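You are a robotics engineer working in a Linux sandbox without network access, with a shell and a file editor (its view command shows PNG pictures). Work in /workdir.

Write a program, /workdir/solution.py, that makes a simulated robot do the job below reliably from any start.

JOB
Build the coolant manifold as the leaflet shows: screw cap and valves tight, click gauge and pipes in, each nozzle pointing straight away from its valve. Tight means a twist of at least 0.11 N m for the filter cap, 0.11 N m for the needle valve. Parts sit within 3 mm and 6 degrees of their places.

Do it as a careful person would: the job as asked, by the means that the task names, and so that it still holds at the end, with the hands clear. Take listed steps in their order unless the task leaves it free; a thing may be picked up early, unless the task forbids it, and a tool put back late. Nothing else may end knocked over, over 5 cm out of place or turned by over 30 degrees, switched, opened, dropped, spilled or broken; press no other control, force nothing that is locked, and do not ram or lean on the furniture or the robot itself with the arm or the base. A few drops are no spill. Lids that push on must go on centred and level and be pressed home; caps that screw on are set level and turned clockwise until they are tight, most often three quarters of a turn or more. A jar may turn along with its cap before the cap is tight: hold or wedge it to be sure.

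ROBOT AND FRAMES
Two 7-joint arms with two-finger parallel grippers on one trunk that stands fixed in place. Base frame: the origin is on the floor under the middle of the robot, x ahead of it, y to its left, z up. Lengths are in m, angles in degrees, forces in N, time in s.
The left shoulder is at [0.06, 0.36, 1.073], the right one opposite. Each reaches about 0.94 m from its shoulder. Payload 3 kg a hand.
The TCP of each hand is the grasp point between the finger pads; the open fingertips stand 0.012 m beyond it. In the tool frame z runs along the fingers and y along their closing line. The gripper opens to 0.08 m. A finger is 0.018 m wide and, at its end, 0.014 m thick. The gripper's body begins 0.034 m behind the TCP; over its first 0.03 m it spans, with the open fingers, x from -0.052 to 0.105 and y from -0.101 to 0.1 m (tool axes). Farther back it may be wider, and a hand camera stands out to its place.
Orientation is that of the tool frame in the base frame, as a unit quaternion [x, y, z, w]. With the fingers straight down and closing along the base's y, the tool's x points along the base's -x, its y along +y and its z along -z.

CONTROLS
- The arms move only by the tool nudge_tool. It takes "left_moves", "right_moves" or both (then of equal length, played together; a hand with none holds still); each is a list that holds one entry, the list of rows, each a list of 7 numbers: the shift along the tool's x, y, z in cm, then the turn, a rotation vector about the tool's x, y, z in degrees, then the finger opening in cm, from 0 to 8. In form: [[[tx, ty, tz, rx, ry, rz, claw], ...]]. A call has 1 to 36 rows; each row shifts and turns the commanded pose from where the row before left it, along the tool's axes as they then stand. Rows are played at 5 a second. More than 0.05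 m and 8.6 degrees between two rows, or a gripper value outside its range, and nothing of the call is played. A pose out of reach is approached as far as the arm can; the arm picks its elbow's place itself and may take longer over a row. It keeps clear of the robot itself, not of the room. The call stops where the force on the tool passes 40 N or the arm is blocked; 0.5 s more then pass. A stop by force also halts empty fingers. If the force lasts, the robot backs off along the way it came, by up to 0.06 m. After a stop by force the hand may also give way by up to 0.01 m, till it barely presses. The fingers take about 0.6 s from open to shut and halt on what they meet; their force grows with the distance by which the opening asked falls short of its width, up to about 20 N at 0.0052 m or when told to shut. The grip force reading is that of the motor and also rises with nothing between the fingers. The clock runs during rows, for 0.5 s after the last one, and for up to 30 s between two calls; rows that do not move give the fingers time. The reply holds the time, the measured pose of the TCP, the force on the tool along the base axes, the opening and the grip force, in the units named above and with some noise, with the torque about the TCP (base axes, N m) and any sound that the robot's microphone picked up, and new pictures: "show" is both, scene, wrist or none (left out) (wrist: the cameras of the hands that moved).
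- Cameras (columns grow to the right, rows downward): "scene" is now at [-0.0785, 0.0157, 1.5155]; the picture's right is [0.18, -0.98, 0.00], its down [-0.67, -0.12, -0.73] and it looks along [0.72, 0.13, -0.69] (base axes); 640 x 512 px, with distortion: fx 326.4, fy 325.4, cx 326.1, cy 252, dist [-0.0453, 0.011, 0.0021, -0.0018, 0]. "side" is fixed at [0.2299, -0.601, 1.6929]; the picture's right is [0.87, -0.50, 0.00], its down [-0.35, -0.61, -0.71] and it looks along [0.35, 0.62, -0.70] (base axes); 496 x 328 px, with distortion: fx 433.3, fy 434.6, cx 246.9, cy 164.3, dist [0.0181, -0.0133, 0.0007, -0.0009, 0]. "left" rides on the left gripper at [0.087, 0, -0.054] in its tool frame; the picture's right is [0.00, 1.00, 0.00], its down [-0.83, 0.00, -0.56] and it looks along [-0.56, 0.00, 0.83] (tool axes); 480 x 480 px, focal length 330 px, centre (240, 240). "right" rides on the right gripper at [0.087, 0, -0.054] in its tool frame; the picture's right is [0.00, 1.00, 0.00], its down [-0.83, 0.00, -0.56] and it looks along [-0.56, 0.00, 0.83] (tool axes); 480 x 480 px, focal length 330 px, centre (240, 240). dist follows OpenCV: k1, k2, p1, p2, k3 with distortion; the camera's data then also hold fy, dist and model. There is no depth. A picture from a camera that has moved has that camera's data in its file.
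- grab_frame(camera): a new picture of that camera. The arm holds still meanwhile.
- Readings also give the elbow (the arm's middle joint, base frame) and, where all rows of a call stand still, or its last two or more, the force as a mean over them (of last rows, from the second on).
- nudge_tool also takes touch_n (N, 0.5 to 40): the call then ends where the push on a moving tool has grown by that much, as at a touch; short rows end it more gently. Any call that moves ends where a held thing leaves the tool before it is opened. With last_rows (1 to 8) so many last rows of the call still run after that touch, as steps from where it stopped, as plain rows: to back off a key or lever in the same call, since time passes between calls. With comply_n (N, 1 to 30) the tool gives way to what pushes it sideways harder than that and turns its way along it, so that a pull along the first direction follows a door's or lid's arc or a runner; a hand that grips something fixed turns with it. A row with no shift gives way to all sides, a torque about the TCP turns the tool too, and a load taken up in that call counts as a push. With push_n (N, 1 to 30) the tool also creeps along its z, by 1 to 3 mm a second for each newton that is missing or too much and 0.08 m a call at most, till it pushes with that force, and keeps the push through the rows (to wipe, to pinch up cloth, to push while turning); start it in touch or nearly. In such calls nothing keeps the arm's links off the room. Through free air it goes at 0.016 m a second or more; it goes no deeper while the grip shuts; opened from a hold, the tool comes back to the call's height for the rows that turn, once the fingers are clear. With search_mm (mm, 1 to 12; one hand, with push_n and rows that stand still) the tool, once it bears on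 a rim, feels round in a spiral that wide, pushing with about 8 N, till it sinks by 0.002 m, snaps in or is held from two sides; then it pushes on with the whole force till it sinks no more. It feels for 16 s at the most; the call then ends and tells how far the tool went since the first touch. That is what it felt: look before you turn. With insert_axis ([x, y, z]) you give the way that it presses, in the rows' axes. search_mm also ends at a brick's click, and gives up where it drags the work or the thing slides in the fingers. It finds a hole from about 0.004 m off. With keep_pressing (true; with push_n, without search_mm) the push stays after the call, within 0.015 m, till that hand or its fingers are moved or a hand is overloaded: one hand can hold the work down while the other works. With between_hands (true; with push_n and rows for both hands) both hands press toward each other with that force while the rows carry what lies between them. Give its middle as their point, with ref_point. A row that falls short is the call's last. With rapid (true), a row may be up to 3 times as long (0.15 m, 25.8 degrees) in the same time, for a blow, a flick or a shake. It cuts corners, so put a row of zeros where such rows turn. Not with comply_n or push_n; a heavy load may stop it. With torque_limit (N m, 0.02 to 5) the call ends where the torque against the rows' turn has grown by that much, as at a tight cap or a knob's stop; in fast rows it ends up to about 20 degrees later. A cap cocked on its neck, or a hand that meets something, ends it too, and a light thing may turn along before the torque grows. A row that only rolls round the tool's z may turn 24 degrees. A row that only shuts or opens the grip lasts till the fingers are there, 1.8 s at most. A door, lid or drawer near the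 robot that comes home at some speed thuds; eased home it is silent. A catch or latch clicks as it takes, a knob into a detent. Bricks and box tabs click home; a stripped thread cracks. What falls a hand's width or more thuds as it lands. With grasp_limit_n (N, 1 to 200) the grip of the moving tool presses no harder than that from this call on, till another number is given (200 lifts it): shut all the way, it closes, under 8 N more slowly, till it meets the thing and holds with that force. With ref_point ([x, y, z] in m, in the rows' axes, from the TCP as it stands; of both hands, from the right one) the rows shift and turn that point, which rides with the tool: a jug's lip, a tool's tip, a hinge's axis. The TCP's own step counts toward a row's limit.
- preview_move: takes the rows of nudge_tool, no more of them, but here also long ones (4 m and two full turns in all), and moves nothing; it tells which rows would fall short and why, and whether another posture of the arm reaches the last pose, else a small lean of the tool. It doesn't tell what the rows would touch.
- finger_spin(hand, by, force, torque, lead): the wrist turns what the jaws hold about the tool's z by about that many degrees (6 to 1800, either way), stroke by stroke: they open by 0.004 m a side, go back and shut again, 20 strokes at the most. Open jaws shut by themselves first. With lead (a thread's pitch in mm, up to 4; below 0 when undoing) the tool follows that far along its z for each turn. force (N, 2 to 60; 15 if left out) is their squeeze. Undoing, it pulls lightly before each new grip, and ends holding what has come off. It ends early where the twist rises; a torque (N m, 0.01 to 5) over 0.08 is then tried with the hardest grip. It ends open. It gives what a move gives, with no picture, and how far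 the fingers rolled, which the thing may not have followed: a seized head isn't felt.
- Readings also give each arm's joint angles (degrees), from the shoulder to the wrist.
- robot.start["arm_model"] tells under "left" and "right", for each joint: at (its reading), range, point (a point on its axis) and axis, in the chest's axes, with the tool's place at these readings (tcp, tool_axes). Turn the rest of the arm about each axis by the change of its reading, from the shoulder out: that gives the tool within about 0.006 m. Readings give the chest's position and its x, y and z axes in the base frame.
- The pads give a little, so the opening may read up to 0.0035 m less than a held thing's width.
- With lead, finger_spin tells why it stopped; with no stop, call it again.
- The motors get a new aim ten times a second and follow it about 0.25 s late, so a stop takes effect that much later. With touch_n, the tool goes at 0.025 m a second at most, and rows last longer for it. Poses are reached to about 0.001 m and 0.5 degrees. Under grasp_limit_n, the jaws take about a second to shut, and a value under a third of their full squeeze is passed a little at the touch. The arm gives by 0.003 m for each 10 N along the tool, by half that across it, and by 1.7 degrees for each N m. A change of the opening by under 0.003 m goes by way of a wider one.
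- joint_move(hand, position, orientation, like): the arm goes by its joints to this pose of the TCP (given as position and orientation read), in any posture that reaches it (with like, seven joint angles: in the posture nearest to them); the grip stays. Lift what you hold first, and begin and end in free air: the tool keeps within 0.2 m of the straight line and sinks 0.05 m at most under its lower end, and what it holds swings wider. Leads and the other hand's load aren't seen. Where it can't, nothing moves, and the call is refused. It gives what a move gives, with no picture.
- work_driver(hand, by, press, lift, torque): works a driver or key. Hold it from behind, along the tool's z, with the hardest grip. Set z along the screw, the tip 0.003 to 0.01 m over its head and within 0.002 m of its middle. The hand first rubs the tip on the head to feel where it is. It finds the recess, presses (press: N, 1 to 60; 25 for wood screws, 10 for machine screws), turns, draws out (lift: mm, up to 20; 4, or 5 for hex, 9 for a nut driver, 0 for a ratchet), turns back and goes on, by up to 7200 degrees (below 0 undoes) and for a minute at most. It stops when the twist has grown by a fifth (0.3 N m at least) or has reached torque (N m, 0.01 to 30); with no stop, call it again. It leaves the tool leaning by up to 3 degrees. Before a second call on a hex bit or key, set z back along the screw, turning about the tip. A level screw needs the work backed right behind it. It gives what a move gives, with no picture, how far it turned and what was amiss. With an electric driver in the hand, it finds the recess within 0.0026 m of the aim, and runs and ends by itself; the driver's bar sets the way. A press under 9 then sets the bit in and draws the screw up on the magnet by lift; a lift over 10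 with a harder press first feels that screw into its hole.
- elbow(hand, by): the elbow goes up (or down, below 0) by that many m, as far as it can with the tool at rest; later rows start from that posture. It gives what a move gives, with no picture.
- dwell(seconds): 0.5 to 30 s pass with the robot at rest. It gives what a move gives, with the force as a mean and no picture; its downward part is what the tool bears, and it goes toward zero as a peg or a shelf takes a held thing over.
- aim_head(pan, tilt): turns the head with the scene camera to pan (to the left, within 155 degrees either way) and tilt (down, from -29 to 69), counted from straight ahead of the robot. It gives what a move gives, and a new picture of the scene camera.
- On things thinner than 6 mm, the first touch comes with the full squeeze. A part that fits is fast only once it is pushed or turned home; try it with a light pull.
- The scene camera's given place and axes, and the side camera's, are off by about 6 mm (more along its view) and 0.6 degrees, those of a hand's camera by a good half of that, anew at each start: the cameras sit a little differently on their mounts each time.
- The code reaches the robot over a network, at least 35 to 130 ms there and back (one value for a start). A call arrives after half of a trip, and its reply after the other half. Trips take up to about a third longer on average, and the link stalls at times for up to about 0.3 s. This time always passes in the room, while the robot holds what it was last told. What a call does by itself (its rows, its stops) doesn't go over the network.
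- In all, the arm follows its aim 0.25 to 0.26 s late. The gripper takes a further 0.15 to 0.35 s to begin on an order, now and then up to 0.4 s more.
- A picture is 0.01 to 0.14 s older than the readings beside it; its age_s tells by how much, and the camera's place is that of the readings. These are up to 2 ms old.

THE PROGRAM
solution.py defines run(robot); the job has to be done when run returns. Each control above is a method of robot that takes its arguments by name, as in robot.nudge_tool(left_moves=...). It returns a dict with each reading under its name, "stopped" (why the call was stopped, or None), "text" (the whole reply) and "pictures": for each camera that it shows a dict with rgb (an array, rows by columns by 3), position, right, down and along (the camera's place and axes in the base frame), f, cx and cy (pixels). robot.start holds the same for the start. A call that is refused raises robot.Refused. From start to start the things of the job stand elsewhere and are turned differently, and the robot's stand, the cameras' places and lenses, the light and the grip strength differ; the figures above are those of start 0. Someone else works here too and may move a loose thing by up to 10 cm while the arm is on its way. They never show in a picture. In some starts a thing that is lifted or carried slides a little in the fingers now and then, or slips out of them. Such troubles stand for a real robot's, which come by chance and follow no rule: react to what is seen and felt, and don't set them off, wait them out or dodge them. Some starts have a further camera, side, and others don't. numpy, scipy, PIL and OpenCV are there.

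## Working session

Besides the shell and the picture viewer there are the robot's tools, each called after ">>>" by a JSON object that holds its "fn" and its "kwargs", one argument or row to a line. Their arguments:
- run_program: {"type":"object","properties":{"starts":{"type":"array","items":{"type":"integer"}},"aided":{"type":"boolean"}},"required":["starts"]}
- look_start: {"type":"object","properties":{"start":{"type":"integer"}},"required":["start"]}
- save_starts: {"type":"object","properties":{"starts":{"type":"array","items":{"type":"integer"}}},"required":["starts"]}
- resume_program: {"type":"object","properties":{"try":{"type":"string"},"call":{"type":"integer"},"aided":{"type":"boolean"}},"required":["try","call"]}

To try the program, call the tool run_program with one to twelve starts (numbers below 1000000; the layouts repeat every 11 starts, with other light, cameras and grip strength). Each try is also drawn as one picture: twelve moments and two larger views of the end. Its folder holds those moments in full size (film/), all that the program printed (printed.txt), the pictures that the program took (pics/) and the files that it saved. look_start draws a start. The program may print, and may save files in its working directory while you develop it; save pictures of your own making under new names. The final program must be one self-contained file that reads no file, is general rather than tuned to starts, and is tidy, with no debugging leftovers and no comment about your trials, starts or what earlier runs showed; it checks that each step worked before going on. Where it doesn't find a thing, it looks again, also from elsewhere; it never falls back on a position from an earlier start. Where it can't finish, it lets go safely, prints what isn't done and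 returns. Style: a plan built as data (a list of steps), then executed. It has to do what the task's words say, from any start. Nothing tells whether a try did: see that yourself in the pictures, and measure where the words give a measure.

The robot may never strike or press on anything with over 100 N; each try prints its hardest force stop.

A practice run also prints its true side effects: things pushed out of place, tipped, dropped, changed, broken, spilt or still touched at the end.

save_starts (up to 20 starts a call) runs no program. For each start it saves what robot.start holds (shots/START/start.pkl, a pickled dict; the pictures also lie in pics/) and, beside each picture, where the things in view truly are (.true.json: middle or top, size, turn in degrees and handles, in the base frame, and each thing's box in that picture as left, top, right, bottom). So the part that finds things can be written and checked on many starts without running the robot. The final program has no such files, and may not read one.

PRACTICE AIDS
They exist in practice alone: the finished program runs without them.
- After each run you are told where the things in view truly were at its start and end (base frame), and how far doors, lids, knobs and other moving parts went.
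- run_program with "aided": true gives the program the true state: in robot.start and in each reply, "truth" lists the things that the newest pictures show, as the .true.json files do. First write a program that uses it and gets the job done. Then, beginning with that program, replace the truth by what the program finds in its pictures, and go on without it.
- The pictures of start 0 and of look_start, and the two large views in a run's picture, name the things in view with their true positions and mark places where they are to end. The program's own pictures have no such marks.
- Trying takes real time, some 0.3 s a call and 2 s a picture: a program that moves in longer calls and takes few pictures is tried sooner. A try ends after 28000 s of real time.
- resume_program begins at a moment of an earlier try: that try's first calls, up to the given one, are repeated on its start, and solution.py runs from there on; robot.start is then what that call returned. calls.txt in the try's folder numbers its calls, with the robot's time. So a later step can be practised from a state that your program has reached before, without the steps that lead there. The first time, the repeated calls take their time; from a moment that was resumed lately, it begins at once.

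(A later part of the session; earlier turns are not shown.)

```bash
cd /workdir && sed -n 1,620p src/50_build.py
```

```text
# ---------------------------------------------------------------- building

HOVER = 45 * MM
HOPS = [(0, 0), (1.6, 0), (-1.6, 0), (0.8, 1.4), (-0.8, -1.4), (-0.8, 1.4), (0.8, -1.4), (3.2, 0), (-3.2, 0),
        (2.4, 1.4), (-2.4, -1.4), (-2.4, 1.4), (2.4, -1.4), (4.8, 0), (-4.8, 0)]


class Builder(Scout):
    """Does the steps of the plan."""

    def __init__(self, robot):
        super().__init__(robot)
        self.served = []
        self.tries = 0

    # ---- the hand's small moves

    def feel(self, arm, goal, force, step=2.5 * MM):
        """Goes straight to a pose unless it touches something; tells whether it did."""
        stopped = arm.play(arm.rows([goal], step) + arm.still(1), touch_n=force)
        log("feel", str(stopped)[:20], arm.force)
        if stopped and "as much as was asked" not in stopped:
            raise Setback("the %s arm stopped: %s" % (arm.side, stopped))
        return bool(stopped)

    def press(self, arm, force, rows, **options):
        arm.play(rows, push_n=force, insert_axis=(-UP @ arm.tool[:3, :3]).tolist(), **options)
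        log("press", arm.reply["stopped"], arm.force, arm.heard)

    def close_on(self, arm, tool, width, slack=2.5 * MM):
        """Comes down to a pose with the fingers open and shuts them on something of a known width."""
        arm.settle(raised(tool, arm.tool[2, 3]), 1.2 * MM)
        arm.missed.append(tool)
        if not self.feel(arm, shifted(tool, 1.5 * MM * UP), 5, 4 * MM):
            arm.settle(tool)
        elif arm.tool[2, 3] > tool[2, 3] + 2.5 * MM:
            raise Setback("the fingers met something on their way down")
        if abs(arm.grip(0) - width) > slack:
            raise Setback("the fingers closed to %.1f mm instead of %.1f" % (arm.width / MM, width / MM))
        arm.missed.pop()

    def square_up(self, arm, tool):
        """Shuts the pads a second time, as a pipe that was taken askew is still a little askew after the first."""
        arm.grip(arm.width + 4 * MM)
        arm.settle(tool)
        arm.grip(0)

    def let_go(self, arm, play=3.5 * MM, rise=HOVER):
        self.held = None
        arm.grip(arm.width + 2 * play)
        arm.move(*self.bench.way_out(arm, rise), step=0.012)

    # ---- the block

    def grip_block(self, grasp):
        arm, block = grasp.arm, self.bench.block
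        on_block = inverse(block.frame) @ grasp.tool
        arm.opening = OPEN
        self.go(arm, shifted(grasp.tool, 0.06 * UP))
        if not self.see_block([arm.look()]):
            raise Setback("the block is not where it was")
        self.close_on(arm, block.frame @ on_block, grasp.width, 3 * MM if grasp.sure else 9 * MM)
        self.held = Held(arm, block, inverse(arm.tool) @ block.frame, grasp.width)

    def release_block(self):
        arm = self.held.arm
        if lowest((arm.tool @ self.held.frame)[None], BLOCK.box)[0] > 1 * MM:
            self.feel(arm, shifted(arm.tool, (TABLE_Z - 4 * MM - (arm.tool @ self.held.frame)[2, 3]) * UP), 7, 1.5 * MM)
        frame = arm.tool @ self.held.frame
        self.bench.set_block(pose(frame[:3, 3] * [1, 1, 0] + TABLE_Z * UP, turn(UP, heading(frame[:3, 0]))))
        self.let_go(arm, 0.01, 0.06)

    def place_block(self, steps, clear_of=None):
        """Sees to it that the block lies where the hands can work on it, and if need be well clear of a part."""
        bench = self.bench
        goals = bench.block_goals(steps, clear_of)
        carry_plan = None if goals and goals[0][0] is bench.block.frame else bench.plan_carry(goals, clear_of)
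        staying = [served for frame, served, _ in goals if frame is bench.block.frame]
        if carry_plan:
            grasp, goal, served = carry_plan
            arm = grasp.arm
            log("carry", grasp.cost, goal, grasp.tool, served)
            self.grip_block(grasp)
            arm.move(shifted(arm.tool, BLOCK_LIFT * UP), step=3 * MM)
            log("lifted", arm.force, arm.reply[arm.side + "_ft_torque"])
            self.travel(arm, shifted(goal, BLOCK_LIFT * UP), [*bench.mounted(), clear_of])
            self.release_block()
            self.served = steps[:served]
            self.find_block()
        elif staying:
            self.served = steps[:staying[0]]
        else:
            pull = bench.plan_pull()
            if not pull:
                raise Setback("there is no way to bring the block within reach")
            grasp, goal = pull
            log("pull", grasp.cost, goal, grasp.tool)
            self.grip_block(grasp)
            grasp.arm.move(shifted(grasp.arm.tool, goal[:3, 3] - grasp.tool[:3, 3]), step=6 * MM)
            self.release_block()
            self.find_block()

    # ---- the parts

    def choose_grasp(self, part, step):
        """A grasp that goes straight to the seat if there is one, else one that gets the part nearer to it."""
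        bench = self.bench
        direct = [grasp for grasp in bench.grasps(part) if grasp.sure or step.facing is None]
        plan = bench.transfer(part, direct, bench.seat_frames(step))
        if not part.step and (not plan or plan[0] > 9):
            grasps = bench.grasps(part, spare=True)
            other = bench.transfer(part, grasps, bench.seat_frames(step, True))
            plan = other if other and (not plan or other[0] + 4 < plan[0]) else plan
            for frames in () if plan else bench.standing_frames(part, step):
                plan = plan or bench.transfer(part, grasps, frames)
            if not plan:
                bringers = [arm for arm in bench.arms if bench.raising_arms(part, step, arm)]
                return min((grasp for grasp in grasps if grasp.arm in bringers), default=None,
                           key=lambda grasp: grasp.cost + 4 * abs(grasp.frame[2, 2]) * (not part.kind.bent))
        return plan and plan[1]

    def take(self, part, step):
        """Measures a part from two sides and picks it up."""
        snap("take", self, part)
        grasp = self.choose_grasp(part, step)
        if not grasp:
            return self.make_room(part, step)
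        arm, kind, planned, tool = grasp.arm, part.kind, part.frame, grasp.tool
        grip = carry(inverse(planned), carry(tool, 4 * MM * UP))
        if len(self.sightings[arm]) < 2:
            self.calibrate(arm, 0.17)
        views = self.look_at(part.middle, 0.24 if kind.bent else 0.19, 1 if part.upright else 2, arm,
                             unlike=(tool @ CAMERA_MOUNT)[:3, 2])
        for hovering in (False, True):
            if hovering:
                arm.opening = grasp.opening
                self.go(arm, shifted(tool, HOVER * UP))
                views.append(arm.look())
            if views and not self.see_part(part, views):
                return self.find_part(part)
            spin = part.frame[:3, :3] @ planned[:3, :3].T if kind.bent or not grasp.sure else swing(planned[:3, 2], part.frame[:3, 2])
            tool = pose(carry(part.frame, grip) - 4 * MM * spin @ grasp.tool[:3, 2], spin @ grasp.tool[:3, :3])
            tool = self.bench.above_floor(tool[None], grasp.opening, carry(part.frame, grip))[0]
            if np.linalg.norm(tool[:3, 3] - grasp.tool[:3, 3]) > 8 * MM or np.abs(spin - np.eye(3)).max() > 0.26:
                return None
        log("grasp", grasp.cost, arm.side, lean_of(tool), grasp.sure, grasp.width)
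        self.close_on(arm, tool, grasp.width, 2.5 * MM if abs(grasp.frame[1, 2]) < 0.5 or kind.bent else 8 * MM)
        if kind.bent and grasp.sure:
            self.square_up(arm, tool)
        view, shape = arm.look(), kind.shape.above(part.sunk)
        in_hand = inverse(view.tool) @ part.frame
        in_hand = between_pads(in_hand, kind) if grasp.sure else shifted(in_hand, -LEFT * carry(in_hand, grip))
        axes = pad_axes(view.tool)
        nozzle_shows = kind.bent and in_hand[0, 0] > 0.3
        frame, quality = fit_shape(shape, view.tool @ in_hand, [view], [0.6, 0.2, 0.1, 0, 0.2, 2 * nozzle_shows],
                                   (2, 1, 0.7), axes, grip)
        if kind.bent and not grasp.sure:
            frame, quality = fit_hold(shape, frame, view)
        if kind is CAP:
            frame = right_way_round(kind, frame, [view])
        log("closed", quality, arm.width, arm.reply[arm.side + "_grip_force"], ((frame - view.tool @ in_hand)[:3, 3] @ axes / MM).round(1), angle_between(frame[:3, 0], (view.tool @ in_hand)[:3, 0]))
        dump("closed", arm, part, in_hand, view)
        if part.step and self.feel(arm, shifted(arm.tool, 5 * MM * UP), 3, 1 * MM):
            part.fast = True
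            return self.let_go(arm)
        self.held, self.tries = Held(arm, part, inverse(view.tool) @ frame, arm.width, grasp.sure, shape, quality), 0
        rise = part.sunk + 15 * MM
        part.step, part.sunk = None, 0.0
        return arm.move(shifted(arm.tool, rise * UP), step=6 * MM)

    def make_room(self, part, step):
        """For a part that can't be taken: draws it into the open, or moves the block, and looks again."""
        hemmed_in = not part.upright and not self.bench.grasps(part, spare=True)
        plan = hemmed_in and self.bench.plan_drag(part)
        if plan:
            self.drag(part, *plan)
        else:
            self.place_block(PLAN[PLAN.index(step):], None if part.step else part)
        if not part.step:
            self.find_part(part)
        raise Setback("there was no way to take the %s" % part.kind.name)

    def drag(self, part, arm, tool, shift):
        """Sets the shut fingers' tip on a part and draws it over the table."""
        log("drag", arm.side, tool, shift)
        arm.opening = 0.0
        self.go(arm, shifted(tool, HOVER * UP))
        arm.settle(shifted(tool, HOVER * UP), 1.2 * MM)
        arm.missed.append(tool)
        if not self.feel(arm, shifted(tool, 8 * MM * UP), 3, 4 * MM) and self.feel(arm, shifted(tool, -6 * MM * UP), 2, 1 * MM):
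            self.press(arm, 3, arm.rows([shifted(arm.tool, shift)], 4 * MM))
            part.frame = shifted(part.frame, shift)
        arm.move(shifted(arm.tool, HOVER * UP), step=0.012)

    def tool_for(self, frame):
        return frame @ inverse(self.held.frame)

    def put(self, step):
        """Brings the held part to its seat, or, where that can't be done, to a better place on the table."""
        bench, held = self.bench, self.held
        snap("put", self, held.thing)
        ways = [False] * ((held.sure or step.facing is None) and self.tries < 3) + [True] * (self.tries < 4)
        for any_facing in ways:
            frames = bench.seat_frames(step, any_facing)
            cost = bench.put_costs(held.arm, held.thing, held.frame, held.width, frames)
            cost += 0.3 * angle_between((frames @ inverse(held.frame))[:, :3, 0], held.arm.tool[:3, 0]) / 180
            if np.isfinite(cost.min()):
                facing = heading((inverse(bench.block.frame) @ frames[cost.argmin()])[:3, 0])
                return self.insert(stopover(step) if any_facing else step, facing, not any_facing)
        self.set_down(step)
        return self.find_part(held.thing)

    def set_down(self, step):
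        """Stands the held part on a bare place, or lays it there."""
        arm, part, in_hand, width = self.held[:4]
        for frames in self.bench.standing_frames(part, step, arm):
            cost = self.bench.put_costs(arm, part, in_hand, width, frames)
            if np.isfinite(cost.min()):
                frame = frames[cost.argmin()]
                break
        else:
            frame = self.bench.lying_frame(self.held, step)
        if frame is None:
            raise Setback("there is no place to put the %s" % part.kind.name)
        log("set down", frame)
        self.go(arm, self.tool_for(shifted(frame, SLIDE * UP)))
        self.see_held(arm.look())
        if not self.feel(arm, self.tool_for(shifted(frame, 6 * MM * UP)), 3):
            self.feel(arm, self.tool_for(shifted(frame, -5 * MM * UP)), 1.5, 0.7 * MM)
        part.frame = shifted(frame, -2 * MM * UP)
        self.let_go(arm, 6 * MM)

    def foot(self):
        """The height of the held part's foot above the table, in mm."""
        return ((self.held.arm.tool @ self.held.frame)[2, 3] - TABLE_Z) / MM

    def lifted_to(self, height):
        return shifted(self.held.arm.tool, (height - self.foot()) * MM * UP)

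    def insert(self, step, facing, for_good):
        """Lets the held part down into its hole and, if it is held right for that, makes it fast."""
        bench = self.bench
        arm, part = self.held[:2]
        top = 54 if step.part is CAP else step.rim
        clear = top + SLIDE / MM

        def above(height):
            return self.tool_for(bench.block.frame @ seat(step, height, facing))

        self.go(arm, above(clear))
        view, planned = arm.look(), above(0)
        self.see_held(view)
        self.tries += 1
        if not self.see_block([view]) and self.tries == 1:
            return self.find_block()
        if np.linalg.norm((above(0) - planned)[:2, 3]) > 10 * MM:
            return None
        arm.heard = ""
        if step.fastening == "click":
            shift = self.find_mouth(above, step, self.see_foot(view) if part.kind.bent and self.held.sure else np.zeros(3))
            if shift is not None and for_good:
                self.click(shifted(above(step.rest - 7), shift), step)
            elif shift is not None:
                self.feel(arm, shifted(above(step.home), shift), 3, 1.5 * MM)
        else:
            self.approach(above(top + 6))
            self.let_down(above(step.rest - 7), step)
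        log("in", self.foot(), arm.heard)
        if "snap" not in arm.heard and not -5 < self.foot() - (step.rest if for_good else step.home) < (4 if for_good else 6):
            arm.move(self.lifted_to(clear), step=5 * MM)
            raise Setback("the %s doesn't go into its hole" % part.kind.name)
        part.step, part.fast = step, step.fastening == "drop" or "snap" in arm.heard
        self.seat_part(part, step.home if part.fast and for_good else step.rest, facing)
        if step.fastening == "screw" and lean_of(arm.tool) < 3 and carry(self.held.frame, part.kind.grip)[2] < 8 * MM:
            self.held = None
            return self.spin(arm, part)
        return self.let_go(arm)

    def approach(self, goal):
        """Comes down to a pose just above a hole."""
        arm = self.held.arm
        if self.feel(arm, goal, 6, 4 * MM):
            arm.move(shifted(arm.tool, 15 * MM * UP), step=5 * MM)
            arm.missed.append(goal)
            raise Setback("the hand met something on its way to the hole")
        arm.settle(goal, 0.4 * MM)

    def let_down(self, goal, step):
        """Lowers a round part until it bears, and feels for the hole if that is too early."""
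        arm = self.held.arm
        if self.feel(arm, goal, 3, 1.5 * MM):
            log("down", self.foot())
            if step.rest + 1.5 < self.foot() < step.rim - 1.5:
                self.press(arm, 7, arm.still(15))
            if self.foot() > step.rest + 1.8:
                self.press(arm, 8, arm.still(10), search_mm=4)
                log("searched", self.foot(), arm.reply["text"].split("first touch")[-1][:30])

    def find_mouth(self, above, step, aim):
        """Dips the held part's foot at spots round its aim until it sinks in; returns the shift to go on with, or None.

        A pipe would swing between the pads if its foot were dragged over the block, so it is lifted for each new spot.
        """
        arm, height = self.held.arm, step.rim + 6
        axes = pad_axes(arm.tool)[:, :2]
        self.approach(shifted(above(height), aim))
        for hop in HOPS:
            shift = aim + axes @ hop * MM
            arm.settle(shifted(above(height), shift), 0.4 * MM)
            touched = self.feel(arm, shifted(above(max(step.rim - 8, step.home + 3)), shift), 7 if self.held.sure else 4, 1 * MM)
            log("hop", hop, self.foot(), ((arm.tool - above(self.foot()))[:3, 3] @ axes / MM).round(1), (shift @ axes / MM).round(1))
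            if not touched or self.foot() < step.rim - 4:
                return axes[:, 1] * (shift @ axes[:, 1]) if step.part.bent else shift
            height = self.foot() + 3
            arm.move(self.lifted_to(height))
            if not self.held.sure:
                self.see_held(arm.look())
        return None

    def click(self, goal, step):
        """Pushes the held part home. A pipe that jams half way may hang aslant, so it is tried at other slants."""
        arm, upright = self.held.arm, goal @ self.held.frame
        for slant in (0, 4, -4, 8, -8) if step.part.bent else (0,):
            spin = turn(goal[:3, 1], slant)
            slanted = pose(upright[:3, 3], spin @ upright[:3, :3]) @ inverse(self.held.frame)
            if slant:
                arm.move(self.lifted_to(step.rim - 5), step=2 * MM)
                arm.move(shifted(slanted, (self.foot() - step.rest + 7) * MM * UP), twist=1.0)
            if self.feel(arm, slanted, 3, 1.5 * MM) and self.foot() > step.rest + 1.5:
                self.press(arm, 7, arm.still(15))
            log("down", self.foot(), slant)
            if "snap" in arm.heard or self.foot() < step.rest + 4:
                break
        for force in (10, 16):
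            if "snap" not in arm.heard and -5 < self.foot() - step.rest < 4:
                self.press(arm, force, arm.still(10))

    def seat_part(self, part, height, facing=None):
        part.frame = self.bench.block.frame @ seat(part.step, height, facing)
        part.sunk = max(0.0, (38 if part.kind is STRAINER else 30) - height) * MM

    def screw(self, part):
        """Takes a part that sits on its thread with the hand upright, and screws it tight."""
        bench, kind = self.bench, part.kind
        tools = pose(carry(part.frame, kind.grip) + 4 * MM * UP, hand_axes(np.arange(0, 360, 15.0)))
        opening = kind.width + 12 * MM
        costs = np.array([bench.rate(arm, tools, opening, bench.obstacles(part), HOVER) + 0.5 * (arm is not self.busy) for arm in bench.arms])
        if not np.isfinite(costs.min()):
            self.served = []
            raise Setback("the %s is out of reach for screwing" % kind.name)
        side, index = np.unravel_index(costs.argmin(), costs.shape)
        arm, on_block = bench.arms[side], inverse(bench.block.frame) @ tools[index]
        arm.opening = opening
        self.go(arm, shifted(tools[index], HOVER * UP))
        if not self.see_block([arm.look()]):
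            return self.find_block()
        self.close_on(arm, bench.block.frame @ on_block, kind.width)
        return self.spin(arm, part)

    def spin(self, arm, part):
        step = part.step
        for _ in range(3):
            reply = arm.note(self.robot.finger_spin(hand=arm.side, by=1800, force=15, torque=TWIST, lead=step.lead))
            log("spin", reply["stopped"], reply.get("fingers rolled"), reply.get("strokes"), arm.tool[:3, 3], arm.width, arm.heard)
            if reply["stopped"]:
                break
        arm.opening = arm.width
        part.fast = "torque asked for" in str(reply["stopped"])
        self.seat_part(part, step.home if part.fast else step.rest)
        self.let_go(arm, 2 * MM)

    def check(self, part):
        """Looks whether a part sits at its place, and notes how it does sit."""
        bench, step = self.bench, part.step
        views = self.look_at(part.middle, 0.21, 1, self.busy, off_plumb=40.0)
        if not self.see_block(views, without=part):
            self.find_block()
            views = self.look_at(part.middle, 0.21, 1, off_plumb=40.0)
            self.see_block(views, without=part)
        frame, quality = fit_shape(part.kind.shape.above(part.sunk), part.frame, views, [0.3, 0.3, 4, 0, 0, 10 * part.kind.bent], (5, 3, 2, 1, 1))
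        log("check", quality, frame, part.frame)
        dump("check", self.busy, part, part.frame, views[0])
        if quality < GOOD_FIT:
            part.fast = False
            return self.find_part(part)
        part.frame = read_dial(frame, views) if part.kind is GAUGE else frame
        off = inverse(bench.block.frame @ seat(step, step.home)) @ part.frame
        log("off", off[2, 3], heading(off[:3, 0]))
        part.fast &= bool(off[2, 3] < 2.5 * MM)
        if part.fast and part.kind.bent and abs(heading(off[:3, 0])) > 6:
            print("Not right: the %s has clicked in %.0f degrees askew" % (part.kind.name, abs(heading(off[:3, 0]))))
        return None

    def part_for(self, step):
        bench = self.bench
        if self.held:
            return self.held.thing
        own = [part for part in bench.mounted() if part.step.title == step.title]
        loose = [part for part in bench.parts if part.kind is step.part and not part.step]
        hole = carry(bench.block.frame, seat(step, 0)[:3, 3])
        return (own or sorted(loose, key=lambda part: 9 if part.frame is None else np.linalg.norm(part.middle - hole)))[0]

    def advance(self, step):
        """Does the next thing that a step needs; tells whether the step is done."""
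        part = self.part_for(step)
        if self.held:
            self.put(step)
        elif part.frame is None:
            self.find_part(part)
        elif step not in self.served:
            self.place_block(PLAN[PLAN.index(step):])
        elif part.step and step.fastening == "screw":
            self.screw(part)
        elif not (part.step is step and part.fast):
            self.take(part, step)
        if part.step and not self.held:
            self.check(part)
        return part.step is step and part.fast

    def recover(self):
        """After a setback: notes what is still in the hand, frees the hand if it is empty, and finds the block."""
        arm = self.busy
        if not arm:
            return
        held = self.held
        arm.grip(0 if held else arm.opening)
        if held and held.thing is self.bench.block:
            self.release_block()
        elif not held or arm.width < held.width - 4 * MM:
            self.let_go(arm, 5 * MM if not held else 0.0)
            if held:
                self.find_fallen(held.thing, arm.tool @ held.frame)
        self.find_block()

    def find_fallen(self, part, frame):
        """Looks for a part that has left the fingers. Over the neck, the strainer may have fallen into its place."""
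        step, part.frame = PLAN[0], frame
        if part.kind is not step.part or np.linalg.norm((self.bench.block.frame @ seat(step, 0) - frame)[:2, 3]) > 0.03:
            return self.find_part(part)
        part.step, part.fast = step, True
        self.seat_part(part, step.home)
        return self.check(part)

    def persist(self, work):
        """Repeats a piece of work until it is done, recovering from a few setbacks; tells whether it got done."""
        setbacks, upset = 0, False
        for _ in range(60):
            try:
                if upset:
                    self.recover()
                upset = False
                if work():
                    return True
            except (Setback, self.robot.Refused) as trouble:
                print("  setback: %s" % str(trouble).split(";")[0][:110])
                log("SETBACK", trouble)
                setbacks, upset = setbacks + 1, True
                if setbacks > 9:
                    break
        return False

    def withdraw(self):
        """Puts down whatever is still held, and takes the hand away."""
        arm = self.busy
        for action in (lambda: self.held.thing is self.bench.block and self.release_block(),
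                       lambda: self.set_down(PLAN[0]),
                       lambda: self.feel(arm, shifted(arm.tool, (TABLE_Z - arm.tool[2, 3]) * UP), 3)):
            with contextlib.suppress(Setback, self.robot.Refused):
                if self.held:
                    action()
        with contextlib.suppress(Setback, self.robot.Refused):
            if self.held:
                self.let_go(arm)
            if arm:
                self.park(arm)


def run(robot):
    builder = Builder(robot)
    to_do = list(PLAN)
    if builder.persist(builder.survey):
        while to_do and builder.persist(lambda: builder.advance(to_do[0])):
            log("Done: " + to_do[0].title)
            del to_do[0]
    builder.withdraw()
    if to_do:
        print("Not done: " + "; ".join(step.title for step in to_do))
```

```bash
cd /workdir && cat src/30_bench.py
```

```text
# ---------------------------------------------------------------- what is where, and where a hand can go

HAND = np.array([[(-12, -101, -42), (12, 101, -34)], [(-21, -102, -64), (21, 102, -42)],
                 [(-34, -104, -115), (34, 104, -64)], [(-55, -55, -260), (55, 55, -115)],
                 [(-53, -18, -86), (-20, 18, -44)], [(68, -24, -92), (110, 24, -47)]]) * MM
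WRIST = np.array([(0, -70, 0), (40, 70, 0)]) * MM
MOVE_COST, RISE_COST = 3.0, 50.0
BLOCK_LIFT, PART_LIFT, PART_MARGIN = 10 * MM, 22 * MM, 12 * MM
SLIDE = PART_LIFT + 4 * MM  # how much lower than it was taken a part may come to hang
MOST_LEAN = 86.0
PLUMB = np.array([[0, 0, 0], [0, 0, 1.0]])

# frame: the thing's frame on the tool once the pads have shut.
# sure: the grasp tells how the part is turned about its axis, so that the part can be made fast from it.
Grasp = namedtuple("Grasp", "cost arm tool frame width opening sure")
# frame: the held thing's frame on the tool. shape, quality: what the camera saw of it when it was taken.
Held = namedtuple("Held", "arm thing frame width sure shape quality", defaults=(None,) * 4)


def box_gap(frames, box, points):
    """For each frame, the least distance between points and a box that rides in it."""
    if not len(points):
        return np.full(len(frames), np.inf)
    into, points = np.float32(inverse(frames)), np.float32(points)
    middle, half = np.float32(box.mean(-2)).reshape(-1, 3), np.float32(np.ptp(box, axis=-2) / 2).reshape(-1, 3)
    gaps = []
    for chunk in np.array_split(into, 1 + len(into) * len(points) // 100000):
        local = chunk[:, :3, :3] @ points.T + chunk[:, :3, 3:]
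        gaps.append(np.min([(np.maximum(abs(local - m[:, None]) - h[:, None], 0) ** 2).sum(1).min(1, initial=9)
                            for m, h in zip(middle, half)], 0))
    return np.sqrt(np.concatenate(gaps))


def box_lift(frames, box, points, margin):
    """For each frame, how far it has to rise for its boxes to pass over the points with a margin."""
    into, points = np.float32(inverse(frames)), np.float32(points)
    local = into[:, :3, :3] @ points.T + into[:, :3, 3:]
    up = np.where(abs(into[:, :3, 2:3]) < 1e-4, np.float32(1e-4), into[:, :3, 2:3])
    lifts = []
    for low, high in np.float32(np.sort(box.reshape(-1, 2, 3), 1) + [[-margin], [margin]]):
        near, far = (local - low[:, None]) / up, (local - high[:, None]) / up
        enter, leave = np.minimum(near, far).max(1), np.maximum(near, far).min(1)
        lifts.append(np.where(enter < leave, leave, -1).max(1, initial=-1))
    return np.max(lifts, 0)


def lowest(frames, box):
    """For each frame, the height of the lowest corner of its boxes above the table."""
    up = frames[:, 2, :3]
    middle, half = box.mean(-2).reshape(-1, 3), np.ptp(box, axis=-2).reshape(-1, 3) / 2
    return (up @ middle.T - abs(up) @ half.T).min(1) + frames[:, 2, 3] - TABLE_Z


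def hand_boxes(opening):
    finger = np.array([[(-9.5, 0, -12), (9.5, 15, 12.3)], [(-11, 2, -34), (11, 27, -12)]]) * MM + LEFT * opening / 2
    return np.vstack([HAND, finger, finger * [1, -1, 1]])


def hand_gap(tools, opening, points, arm=None):
    """For each tool pose, the room between points and the hand, with the wrist if the arm is given."""
    if len(tools) and len(points):
        middle = tools[:, :3, 3].mean(0)
        points = points[np.linalg.norm(points - middle, axis=1) < 0.33 + np.linalg.norm(tools[:, :3, 3] - middle, axis=1).max()]
    gap = box_gap(tools, hand_boxes(opening), points)
    if arm:
        back, z = tools[:, :3, 3] - 0.207 * tools[:, :3, 2], tools[:, :3, 2]
        inward = arm.model.shoulder + 0.15 * UP - back
        inward = unit(inward - z * np.sum(inward * z, 1, keepdims=True))
        wrist = pose(back + 0.088 * inward, np.stack([inward, np.cross(z, inward), z], -1))
        gap = np.minimum(gap, np.minimum(box_gap(wrist, WRIST, points), lowest(wrist, WRIST)) - 0.06)
    return gap


def clearance(arm, tools, opening, points, held=None, level=0.0):
    """Likewise with what the hand holds, and with the table up to a level."""
    gap = np.minimum(hand_gap(tools, opening, points, arm), lowest(tools, hand_boxes(opening)) - level)
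    if held:
        frames, box = tools @ held.frame, held.thing.kind.box
        gap = np.minimum(gap, np.minimum(box_gap(frames, box, points), lowest(frames, box) - level))
    return gap


def lean_of(tools):
    return angle_between(tools[..., :3, 2], -UP)


def pad_axes(tool):
    """Level along the pads, across them, and up."""
    return np.column_stack([unit(np.cross(tool[:3, 1], UP)), tool[:3, 1], UP])


def between_pads(frame, kind):
    """A standing part's frame on the tool once the pads have centred it and squared it up."""
    z = unit(frame[:3, 2] * [1, 0, 1])
    x = frame[:3, 0] * [1, not kind.bent, 1]
    x = unit(x - z * (x @ z))
    axes = np.column_stack([x, np.cross(z, x), z])
    touch = UP * inverse(frame)[2, 3]
    return pose(carry(frame, touch) * [1, 0, 1] - axes @ touch, axes)


def axes_across(line, on_ends):
    """Tool axes from above with the pads on both sides of a line, or on its two ends."""
    if on_ends:
        closing = unit(line * [1, 1, 0]) * np.array([[1], [-1]])[:2 * (abs(line[2]) < 0.5)]
    else:
        closing = turn(line, np.arange(0, 360, 12.0)) @ unit(np.cross(line, UP + 1e-6 * AHEAD))
        closing = closing[abs(closing[:, 2]) < 0.45]
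    index, lean = combinations(range(len(closing)), (0, -10, 10, -20, 20, -27, 27, -35, 35, -45, 45, -55, 55))
    y = closing[index.astype(int)]
    z = (turn(y, lean) @ unit(y * y[:, 2:] - UP)[..., None])[..., 0]
    return np.stack([np.cross(y, z), y, z], -1)


def raising_hold(kind):
    """The frame on the tool of a part that was taken off the bare table for standing it up."""
    rest = next(rest for rest, _ in kind.rests if abs(rest[2, 2]) < 0.5)
    tool = pose(carry(rest, kind.holds[0][0]), hand_axes(heading(-rest[:3, 2]), 20 if kind.bent else 27))
    return inverse(shifted(tool, UP * max(0.0, 1.3 * MM - lowest(tool[None], hand_boxes(kind.width))[0]))) @ rest


class Thing:
    """A thing on the table. step is the step whose hole it sits in, sunk how much of its foot is hidden."""

    def __init__(self, kind, frame=None, sunk=0.0):
        self.kind, self.frame, self.sunk, self.step, self.fast = kind, frame, sunk, None, False

    @property
    def upright(self):
        return angle_between(self.frame[:3, 2], UP) < 12

    @property
    def middle(self):
        return carry(self.frame, self.kind.box.mean(0))


class Bench:
    """What the robot knows of the table, and the plans that follow from it. Nothing here moves."""

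    def __init__(self, arms, table, leaflet):
        self.arms, self.table = arms, table
        self.leaflet = np.vstack([leaflet + height * UP for height in np.arange(0.01, 0.32, 0.025)])
        self.block = Thing(BLOCK)
        self.holders = []
        self.unknown = TALL.box[1, 2] + 0.01
        self.parts = [Thing(step.part) for step in PLAN]

    def mounted(self):
        return [part for part in self.parts if part.step]

    def set_block(self, frame):
        for part in self.mounted():
            part.frame = frame @ inverse(self.block.frame) @ part.frame
        self.block.frame = frame

    def block_shape(self, without=None):
        """The block as it looks by now."""
        parts = [part for part in self.mounted() if part is not without]
        shape = sum((marks for hole, marks in HOLES.items() if all(p.step.hole != hole for p in self.mounted())), BLOCK.shape)
        for part in parts:
            shape += part.kind.shape.above(part.sunk).placed(inverse(self.block.frame) @ part.frame)
        return shape

    @staticmethod
    def points(things):
        return np.vstack([np.zeros((0, 3))] + [carry(thing.frame, thing.kind.points) for thing in things if thing.frame is not None])

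    def other_parts(self, *without):
        """The shape of all the parts that are known but these."""
        return sum((part.kind.shape.above(part.sunk).placed(part.frame) for part in self.parts
                    if part.frame is not None and part not in without), Shape())

    def obstacles(self, *without):
        return np.vstack([self.leaflet, self.points(thing for thing in [self.block] + self.holders + self.parts if thing not in without)])

    def table_margin(self, points):
        return np.min(np.array(TABLE_SIZE) / 2 - abs(carry(inverse(self.table), points.reshape(-1, 3))[:, :2]), 1).reshape(points.shape[:-1])

    def block_margin(self, frames):
        return self.table_margin(carry(frames, np.column_stack(combinations((-115, 115), (-32, 32), [0])) * MM)).min(1)

    def floor(self, place, reach):
        """The height above the table of the highest flat top within reach of a place."""
        return max([plate.kind.size[2] for plate in [self.block] + self.holders
                    if np.all(abs(carry(inverse(plate.frame), place)[:2]) < plate.kind.size[:2] / 2 + reach)], default=0.0)

    def vacancy(self, without):
        """A test of whether a place is over the table, not behind the leaflet's foot, and not taken by a known thing."""
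        taken = np.vstack([self.obstacles(self.block, *self.holders, *without), carry(self.block.frame, BLOCK.fittings)])
        foot = cv2.convexHull(np.float32(self.leaflet[:, :2])) if len(self.leaflet) else None

        def is_free(place):
            return ((foot is None or cv2.pointPolygonTest(foot, tuple(place[:2]), False) < 0)
                    and self.table_margin(place) > -0.01 and place[2] > TABLE_Z + self.floor(place, -2 * MM)
                    and np.linalg.norm(taken - place, axis=1).min() > 8 * MM)
        return is_free

    def buried(self, kind, frame):
        """Whether a part would reach deeper into the block than any hole lets it."""
        local = carry(inverse(self.block.frame) @ frame, kind.points)
        return np.all(abs(local) < BLOCK.size * [0.48, 0.45, 0.25], 1).any()

    def route(self, arm, start, goal, opening, points, held=None, highest=0.3):
        """The lowest clear way between two poses, or None. With the block it rather goes round things than over."""
        def room(tools):
            return clearance(arm, tools, opening, points, held)

        def clear(tools):
            off = tools[:, None] - ends
            away = np.linalg.norm(off[..., :2, 3], axis=-1) + 0.05 * np.linalg.norm(off[..., :3, 0], axis=-1)
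            return np.all(room(tools) >= np.minimum((at_ends + 0.1 * away).min(1), 8 * MM if with_block else 20 * MM))

        ends, with_block = np.stack([start, goal]), held and held.thing is self.block
        at_ends = 0.8 * room(ends)
        way = arm.between(start, goal, 0.02)
        half = way[len(way) // 2]
        detours = [[], [pose(half[:3, 3], hand_axes(split_axes(half)[1]))]]
        if with_block:
            aside = toward(heading(goal[:3, 3] - start[:3, 3]) + 90)
            detours += [[pose(half[:3, 3] + far * aside, frame[:3, :3])]
                        for far in (0, 0.05, -0.05, 0.11, -0.11) for frame in (start, goal, half)]
        for rise in (0, 0.02, 0.04, 0.06, 0.09, 0.12, 0.16, 0.22, 0.3):
            level = min(start[2, 3], goal[2, 3]) + rise
            for detour in detours if rise <= highest else ():
                way = [raised(point, level) for point in (start, *detour, goal)]
                if any(self.table_margin(point[:3, 3]) < 0.06 for point in detour) and held:
                    continue
                tools = np.concatenate([arm.between(a, b, 0.015) for a, b in zip(way, way[1:])])
                if clear(tools[::4]) and clear(tools) and np.isfinite(arm.model.strain([*tools[1::2], *way[1:]], 2.0)).all():
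                    return way[int(level <= start[2, 3]):] + [goal] * int(level > goal[2, 3])
        return None

    def low_route(self, arm, start, goal, points, held):
        """A way on which a held part stays low and off the table's edge, so that a slip does little harm; or None."""
        hand, box = hand_boxes(held.width), held.thing.kind.box
        points = points[np.argsort(-points[:, 2])]
        tops = points[np.unique((points[:, :2] / (6 * MM)).round(), axis=0, return_index=True)[1]]

        def leg(a, b):
            tools = arm.between(a, b, 0.015)
            parts, near = tools @ held.frame, tops[box_gap(pose(tops), PLUMB, tools[::3, :3, 3] * [1, 1, 0] + UP) < 0.25]
            lift = np.max([box_lift(tools, hand, near, PART_MARGIN), box_lift(parts, box, near, PART_MARGIN) + SLIDE - PART_MARGIN,
                           PART_LIFT - lowest(parts, box), PART_MARGIN - lowest(tools, hand)], 0)
            return shifted(tools, lift[:, None] * UP)

        asides = [np.zeros(3), *0.07 * toward(np.arange(0, 360, 45.0))]
        outs = [(shifted(start, aside), leg(start, shifted(start, aside))) for aside in asides]
        backs = [(shifted(goal, aside), leg(shifted(goal, aside), goal)) for aside in asides]
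        ways, first = [], leg(start, start)
        for (out, leaving), (back, coming) in itertools.product(outs, backs):
            way = np.concatenate([first, leaving, leg(out, back), coming])
            index = np.arange(len(way))
            ramps = way[:, 2, 3] - 0.015 * np.maximum(0, abs(index - index[:, None]) - 1)
            way[:, 2, 3] = np.max([ramps.max(1), start[2, 3] - 0.015 * index, goal[2, 3] - 0.015 * index[::-1]], 0)
            parts = way @ held.frame
            risk = lowest(parts, box) + 0.03 + 0.2 * ramp(self.table_margin(parts[:, :3, 3]), 0.07, 0.0)
            ways.append((risk.sum() + 10 * risk.max(), way))
        for _, way in sorted(ways, key=lambda entry: entry[0])[:12]:
            if np.isfinite(arm.model.strain(way, 2.0)).all() and hand_gap(way, held.width, points, arm).min() > 5 * MM:
                return [*way, goal]
        return None

    def way_out(self, arm, rise):
        """The way on which opened fingers leave a thing: straight up, or first back where they would catch under it."""
        points, backs = self.obstacles(), arm.tool @ pose(-np.array([0, 15, 25, 35, 45])[:, None] * MM * UP)
        gaps = [hand_gap(np.concatenate([arm.between(arm.tool, back, 4 * MM), shifted(back, np.linspace(0, rise, 12)[:, None] * UP)]),
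                         arm.width, points).min() for back in backs]
        back = backs[np.argmax(np.minimum(gaps, 0.8 * min(5 * MM, hand_gap(backs[:1], arm.width, points)[0])))]
        if back is not backs[0] and np.abs(back - arm.tool).max() > 1e-6: log("way out", np.linalg.norm((back - arm.tool)[:3, 3]))
        return back, shifted(back, rise * UP)

    def rate(self, arm, tools, opening, points, rise, gap_needed=2.5 * MM):
        """The cost of poses that the hand comes down to from above; infinite where it can't."""
        cost = np.where(lowest(tools, hand_boxes(opening)) > 1 * MM, arm.model.strain(tools) + arm.doubt(tools), np.inf)
        for height in (0, rise / 3, rise * 2 / 3, rise):
            live = np.flatnonzero(np.isfinite(cost))
            gap = hand_gap(shifted(tools[live], height * UP), opening, points, arm)
< truncated lines 278-383 >
... grasp, best in zip(own, cost.reshape(len(own), -1).min(1)) if np.isfinite(best)]
        return min(plans, key=lambda plan: plan[0], default=None)

    def bare_places(self, part, step, arms, bringer=None):
        """A few places on the table with room round them, from which the arms get to the step's hole; the best first."""
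        points = self.obstacles(part)
        spots = Patch(self.table, np.array(TABLE_SIZE) / 2 - 0.08, 0.03).places.reshape(-1, 3)
        room = box_gap(pose(spots), PLUMB, points) - part.kind.box[1, 2] / 2
        tall = box_gap(pose(spots), PLUMB, points[points[:, 2] > TABLE_Z + 0.05])
        hole = carry(self.block.frame, seat(step, 0)[:3, 3])
        cost = np.min([reach_cost(arm, spots) + np.minimum(reach_cost(arm, hole), 5) for arm in arms], 0)
        cost += reach_cost(bringer, spots) if bringer else 0.0
        cost += np.where(room > 0.025, 2 * ramp(room, 0.08, 0.02) + 2 * ramp(tall, 0.2, 0.1), np.inf)
        cost += 4 * np.linalg.norm(spots - part.middle, axis=1) + 2 * ramp(self.table_margin(spots), 0.16, 0.06)
        for _ in range(6):
            if np.isfinite(cost.min()):
                spot = spots[cost.argmin()]
                cost[np.linalg.norm(spots - spot, axis=1) < 0.07] = np.inf
                yield spot

    def standing_frames(self, part, step, bringer=None):
        """For each bare place, the frames of a part that stands just above it."""
        for spot in () if part.kind.bent else self.bare_places(part, step, self.arms, bringer):
            yield pose(spot + 2 * MM * UP, turn(UP, np.arange(0, 360, 15.0)))

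    def raising_arms(self, part, step, bringer):
        """The arms that could stand a part up once an arm has laid it out for them."""
        return [arm for arm in self.arms if list(self.bare_places(part, step, [arm], bringer)) and (not part.kind.bent or np.isfinite(
            self.put_costs(arm, part, raising_hold(part.kind), part.kind.width, self.seat_frames(step, True)).min()))]

    def lying_frame(self, held, step):
        """Where to lay a held part, as flat as its hold allows and turned so that it can be raised from there; or None."""
        kind, points = held.thing.kind, self.obstacles(held.thing)
        lean, aside = combinations(np.arange(-49, 36, 7), (-24, -12, 0, 12, 24))
        tools = pose(axes=hand_axes(0 * lean, lean) @ turn(AHEAD, aside))
        body = carry(tools @ held.frame, kind.points)
        bottom = np.minimum(body[..., 2].min(1), lowest(tools, hand_boxes(held.width + 12 * MM)) + TABLE_Z - 0.5 * MM)
        fall = body[..., 2].mean(1) - bottom + 0.03 * abs((tools @ held.frame)[:, 2, 2]) + 0.1 * MM * np.hypot(lean, aside)
        flat = shifted(tools @ held.frame, np.c_[-body.mean(1)[:, :2], 2 * MM - bottom])[np.argsort(fall)[:5]]
        turned = (pose(axes=turn(UP, np.arange(0, 360, 15.0))) @ flat[:, None]).reshape(-1, 4, 4)
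        arms, plans = self.raising_arms(held.thing, step, held.arm) or [held.arm], []
        for rank, spot in enumerate(self.bare_places(held.thing, step, arms, held.arm)):
            frames = shifted(turned, spot)
            onward = pose(carry(frames, kind.holds[0][0]) * [1, 1, 0] + (TABLE_Z + 0.03) * UP, hand_axes(heading(-frames[:, :3, 2]), 24))
            cost = self.put_costs(held.arm, held.thing, held.frame, held.width + 5 * MM, frames)
            cost += np.repeat(np.sort(fall)[:5], 24) / (5 * MM) + 0.5 * rank
            cost += np.min([self.rate(arm, onward, kind.width + 0.016, points, 0.045).clip(max=9) for arm in arms], 0)
            plans.append((cost.min(), frames[cost.argmin()]))
        cost, frame = min(plans, key=lambda plan: plan[0], default=(np.inf, None))
        return frame if np.isfinite(cost) else None

    def plan_drag(self, part):
        """How a fingertip can draw a part that lies hemmed in into the open: (arm, its pose on the part, shift), or None."""
        points, own = self.obstacles(part), carry(part.frame, part.kind.points)
        shifts = 0.06 * toward(np.arange(0, 360, 15.0))
        track = own + (np.linspace(0, 1, 12)[:, None, None] * shifts)[:, :, None]
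        trouble = (4 * ramp(KDTree(points).query(track)[0].min(2), 8 * MM, 0).mean(0)
                   + 6 * ramp(KDTree(points[:, :2]).query(track[-1, ..., :2])[0], 0.07, 0).mean(1)
                   + 6 * ramp(self.table_margin(track[-1]).min(1), 0.06, 0.0))
        spots = carry(part.frame, np.array([point for point, _, _ in part.kind.holds]))
        index, yaw, lean = combinations(range(len(spots)), np.arange(0, 360, 15.0), (0, -12, 12, -25, 25, -40, 40))
        axes, spots = hand_axes(yaw, lean), spots[index.astype(int)]
        tools = pose(spots - 12 * MM * axes[:, :, 2], axes)
        lifts = box_lift(tools, hand_boxes(0), own, 0.0)
        tools = shifted(tools, lifts[:, None] * UP)
        plans = []
        for arm in self.arms:
            start = self.rate(arm, tools, 0, points, 0.045) + (lean / 25) ** 2 + (spots[:, 2] + 2 * lifts - TABLE_Z) / 0.02
            best = np.argsort(start)[:min(20, np.isfinite(start).sum())]
            for way in np.argsort(trouble)[:6] if len(best) else ():
                cost = start[best] + sum(self.rate(arm, shifted(tools[best], share * shifts[way]), 0, points, 0.0) / 4
                                         for share in (0.25, 0.5, 0.75, 1))
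                plans.append((cost.min() + 2 * trouble[way], arm, tools[best[cost.argmin()]], shifts[way]))
        plan = min(plans, key=lambda plan: plan[0], default=[np.inf])
        return plan[1:] if np.isfinite(plan[0]) else None

    def block_costs(self, frames, steps):
        """For frames of the block: the cost of each of the steps to come, infinite where it can't be done."""
        loose = [part for part in self.parts if not part.step and part.frame is not None]
        points = self.obstacles(self.block, *self.mounted())
        tall = points[points[:, 2] > TABLE_Z + 0.07]
        costs, takers = [], {}
        for index, step in enumerate(steps):
            holes = carry(frames, seat(step, 0)[:3, 3])
            part = [part for part in loose if part.kind is step.part][sum(s.part is step.part for s in steps[:index]):][:1]
            gone = [other for other in loose if other.kind in [s.part for s in steps[:index]] and other.kind.bent]
            gone += [self.block, *self.mounted()]
            grasps = self.grasps(part[0], gone) if part else []
            if step.part.bent and not (grasps and grasps[0].sure):
                detours = [4.0 * bool(part and np.isinf(reach_cost(arm, part[0].middle))) for arm in self.arms]
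                grasps = [Grasp(cost, arm, None, raising_hold(step.part), None, None, False) for arm, cost in zip(self.arms, detours)]
            if step.part.bent:
                cost = np.full(len(frames), np.inf)
                live = np.flatnonzero(np.isfinite(np.sum(costs, 0))) if costs else np.arange(len(frames))
                others = np.vstack([carry(seat(s, s.home), s.part.points) for s in PLAN[:PLAN.index(step)]] + [BLOCK.points])
                grasps = list({(grasp.arm, *grasp.frame.ravel().round(2)): grasp for grasp in grasps[::-1]}.values())
                grasps.sort(key=lambda grasp: grasp.cost)
                seats = [seat(step, step.home)] if grasps[0].sure else seat(stopover(step), step.rest + 6, np.arange(0, 360, 30.0))
                tools = np.array([frame @ inverse(grasp.frame) for grasp in grasps for frame in seats])
                fits = (hand_gap(tools, step.part.width + 7 * MM, others) > 3 * MM) & (lean_of(tools) < MOST_LEAN)
                for which in np.flatnonzero(fits & (lowest(shifted(tools, TABLE_Z * UP), HAND) > 0))[:6 if grasps[0].sure else None]:
                    there, grasp = frames[live] @ tools[which], grasps[which // len(seats)]
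                    arm = grasp.arm
                    own = arm.model.strain(there)
                    fine = np.isfinite(own)
                    own[fine] += arm.model.strain(shifted(there[fine], 0.05 * UP))
                    own[fine] += np.where(hand_gap(there[fine], 0.02, tall[::3], arm) > 0.025, 0, np.inf)
                    cost[live] = np.minimum(cost[live], 0.6 * own + grasp.cost - grasps[0].cost)
            else:
                cost = np.min([reach_cost(arm, holes) + min([5.0 if grasps else 0.0] + [g.cost - grasps[0].cost for g in grasps if g.arm is arm])
                               for arm in self.arms], 0)
                room = box_gap(pose(holes), PLUMB, tall[::3])
                cost += np.where(room > 0.115, ramp(room, 0.15, 0.115), np.inf)
            beside = carry(frames, seat(step, 0)[:3, 3] - 0.05 * LEFT * step.part.bent)
            costs.append(cost + (0.3 + 0.5 * step.part.bent) * ramp(self.table_margin(beside), 0.12, 0.03))
        return np.array(costs).T

    def block_goals(self, steps, clear_of=None):
        """Free places for the block, the best first: (frame, the number of steps that it serves, cost).

        Its own place is among them, and comes cheaper by the trouble of a move.
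        """
        spots = Patch(self.table @ pose(-0.15 * AHEAD), (0.15, 0.55), 0.025).places.reshape(-1, 3)
        spots = spots[np.isfinite(np.min([reach_cost(arm, spots) for arm in self.arms], 0))]
        index, yaw = combinations(np.arange(len(spots)), heading(self.table[:3, 0]) + np.arange(0, 360, 15))
        frames = pose(spots[index.astype(int)], turn(UP, yaw))
        edge = self.block_margin(frames)
        frames, edge = frames[edge > 0.012], edge[edge > 0.012]
        points = self.obstacles(self.block, *self.mounted()) * [1, 1, 0] + TABLE_Z * UP
        room = box_gap(frames, BLOCK.box, np.unique((points * 2).round(2) / 2, axis=0))
        trouble = (MOVE_COST + 7 * ramp(room, 0.05, 0.01) ** 2 + 4 * ramp(edge, 0.06, 0.005) ** 2
                   + 4 * np.linalg.norm(frames[:, :3, 3] - self.block.frame[:3, 3], axis=1)
                   + angle_between(frames[:, :3, 0], self.block.frame[:3, 0]) / 180)
        frames = np.concatenate([self.block.frame[None], frames[room > 0.016]])
        left = np.arange(len(steps))[::-1]
        total = np.cumsum(self.block_costs(frames, steps), 1) + (left > 0) * (MOVE_COST + 2 + 0.6 * left)
        total += np.append(0, trouble[room > 0.016])[:, None]
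        if clear_of:
            total += 30 * ramp(box_gap(frames, BLOCK.box, carry(clear_of.frame, clear_of.kind.points)), 0.12, 0.02)[:, None]
        order = [i for i in np.argsort(total.min(1)) if np.isfinite(total[i].min())]
        return [(frames[i] if i else self.block.frame, total[i].argmin() + 1, total[i].min()) for i in order]

    def block_grasps(self, frame, spots, tilts=(0,), costs=None):
        """Grasps across the block at a frame: the tool poses on the block, and each arm's costs added to those given."""
        x, z, yaw, lean, tilt = combinations(spots, (19, 27), (0, 180), (0, -12, 12, -22, 22, -32, 32, -42, 42), tilts)
        tools = pose(np.c_[x, 0 * x, z] * MM, turn(AHEAD, tilt) @ hand_axes(yaw, lean))
        points = np.vstack([self.obstacles(self.block, *self.mounted())]
                           + [carry(frame @ inverse(self.block.frame) @ p.frame, p.kind.points) for p in self.mounted()]
                           + [carry(frame, BLOCK.points)])
        base = (lean / 40) ** 2 + (tilt / 8) ** 2 + (z - 19) / 20 + abs(x - BLOCK_BALANCE) / (40 if len(tilts) > 1 else 6)
        costs = base + (np.zeros((len(self.arms), 1)) if costs is None else costs)
        for arm, cost in zip(self.arms, costs):
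            live = np.isfinite(cost)
            cost[live] += self.rate(arm, frame @ tools[live], OPEN, points, 0.06)
        return tools, costs

    def plan_carry(self, goals, clear_of=None):
        """How to lift the block to one of the goals: (grasp, the tool's pose there, steps served), or None."""
        spots = BLOCK_BALANCE + np.array([0, 7, 12] if self.mounted() else [0])
        tools, here = self.block_grasps(self.block.frame, spots)
        points = self.obstacles(self.block, *self.mounted(), clear_of)
        best, plan, routed = np.inf, None, [self.block.frame]
        for frame, served, cost in goals[:250]:
            if len(routed) > 40 or cost + np.min(here) >= best - 0.3:
                break
            if any(np.abs(frame - other)[:3].dot([0.1, 0.1, 0, 1]).max() < 0.04 for other in routed):
                continue
            costs = cost + self.block_grasps(frame, spots, costs=here)[1]
            routed += [frame] * int(costs.min() < best)
            for arm, own in zip(self.arms, costs):
                if own.min() < best:
                    tool = tools[own.argmin()]
                    start, goal = (shifted(place @ tool, BLOCK_LIFT * UP) for place in (self.block.frame, frame))
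                    held = Held(arm, self.block, inverse(tool))
                    way = self.route(arm, start, goal, BLOCK.size[1], points, held, min(0.3, (best - own.min()) / RISE_COST))
                    if way:
                        best = own.min() + RISE_COST * (max(point[2, 3] for point in way) - goal[2, 3])
                        plan = Grasp(best, arm, self.block.frame @ tool, held.frame, BLOCK.size[1], OPEN, True), frame @ tool, served
        return plan

    def plan_pull(self):
        """How to draw a block that is too far for lifting nearer: (grasp, the tool's pose then), or None."""
        tools, costs = self.block_grasps(self.block.frame, np.arange(-100, 101, 20), (0, -8, 8, -14, 14))
        points = self.obstacles(self.block, *self.mounted())
        best = (0.01, None)
        for arm, cost in zip(self.arms, costs):
            for index, aside in itertools.product(np.argsort(cost)[:min(8, np.isfinite(cost).sum())], (0, -25, 25, -50, 50)):
                tool = self.block.frame @ tools[index]
                shifts = toward(arm.model.bearing(self.block.frame[:3, 3]) + 180 + aside) * np.arange(0, 0.091, 0.01)[:, None]
                frames, hands = shifted(self.block.frame, shifts), shifted(tool, shifts)
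                room = box_gap(frames, BLOCK.box, points)
                clear = (room > min(0.015, room[0] - 1 * MM)) & (hand_gap(hands, 0.07, points, arm) > 4 * MM)
                clear &= np.isfinite(arm.model.strain(hands)) & (self.block_margin(frames) > 0.04)
                last = max(0, np.cumprod(clear).sum() - 1)
                gain = np.linalg.norm(shifts[last]) * math.cos(math.radians(aside)) / (1 + cost[index] / 10)
                if gain > best[0]:
                    best = (gain, (Grasp(cost[index], arm, tool, inverse(tools[index]), BLOCK.size[1], OPEN, False), hands[last]))
        return best[1]


def reach_cost(arm, places):
    """The cost of working at places with the fingers straight down."""
    distance = np.linalg.norm((places - arm.model.shoulder)[..., :2], axis=-1)
    return np.where((distance > 0.36) & (distance < 0.765), 1.5 * ramp(distance, 0.68, 0.765) ** 2 + ramp(distance, 0.5, 0.36), np.inf)
```

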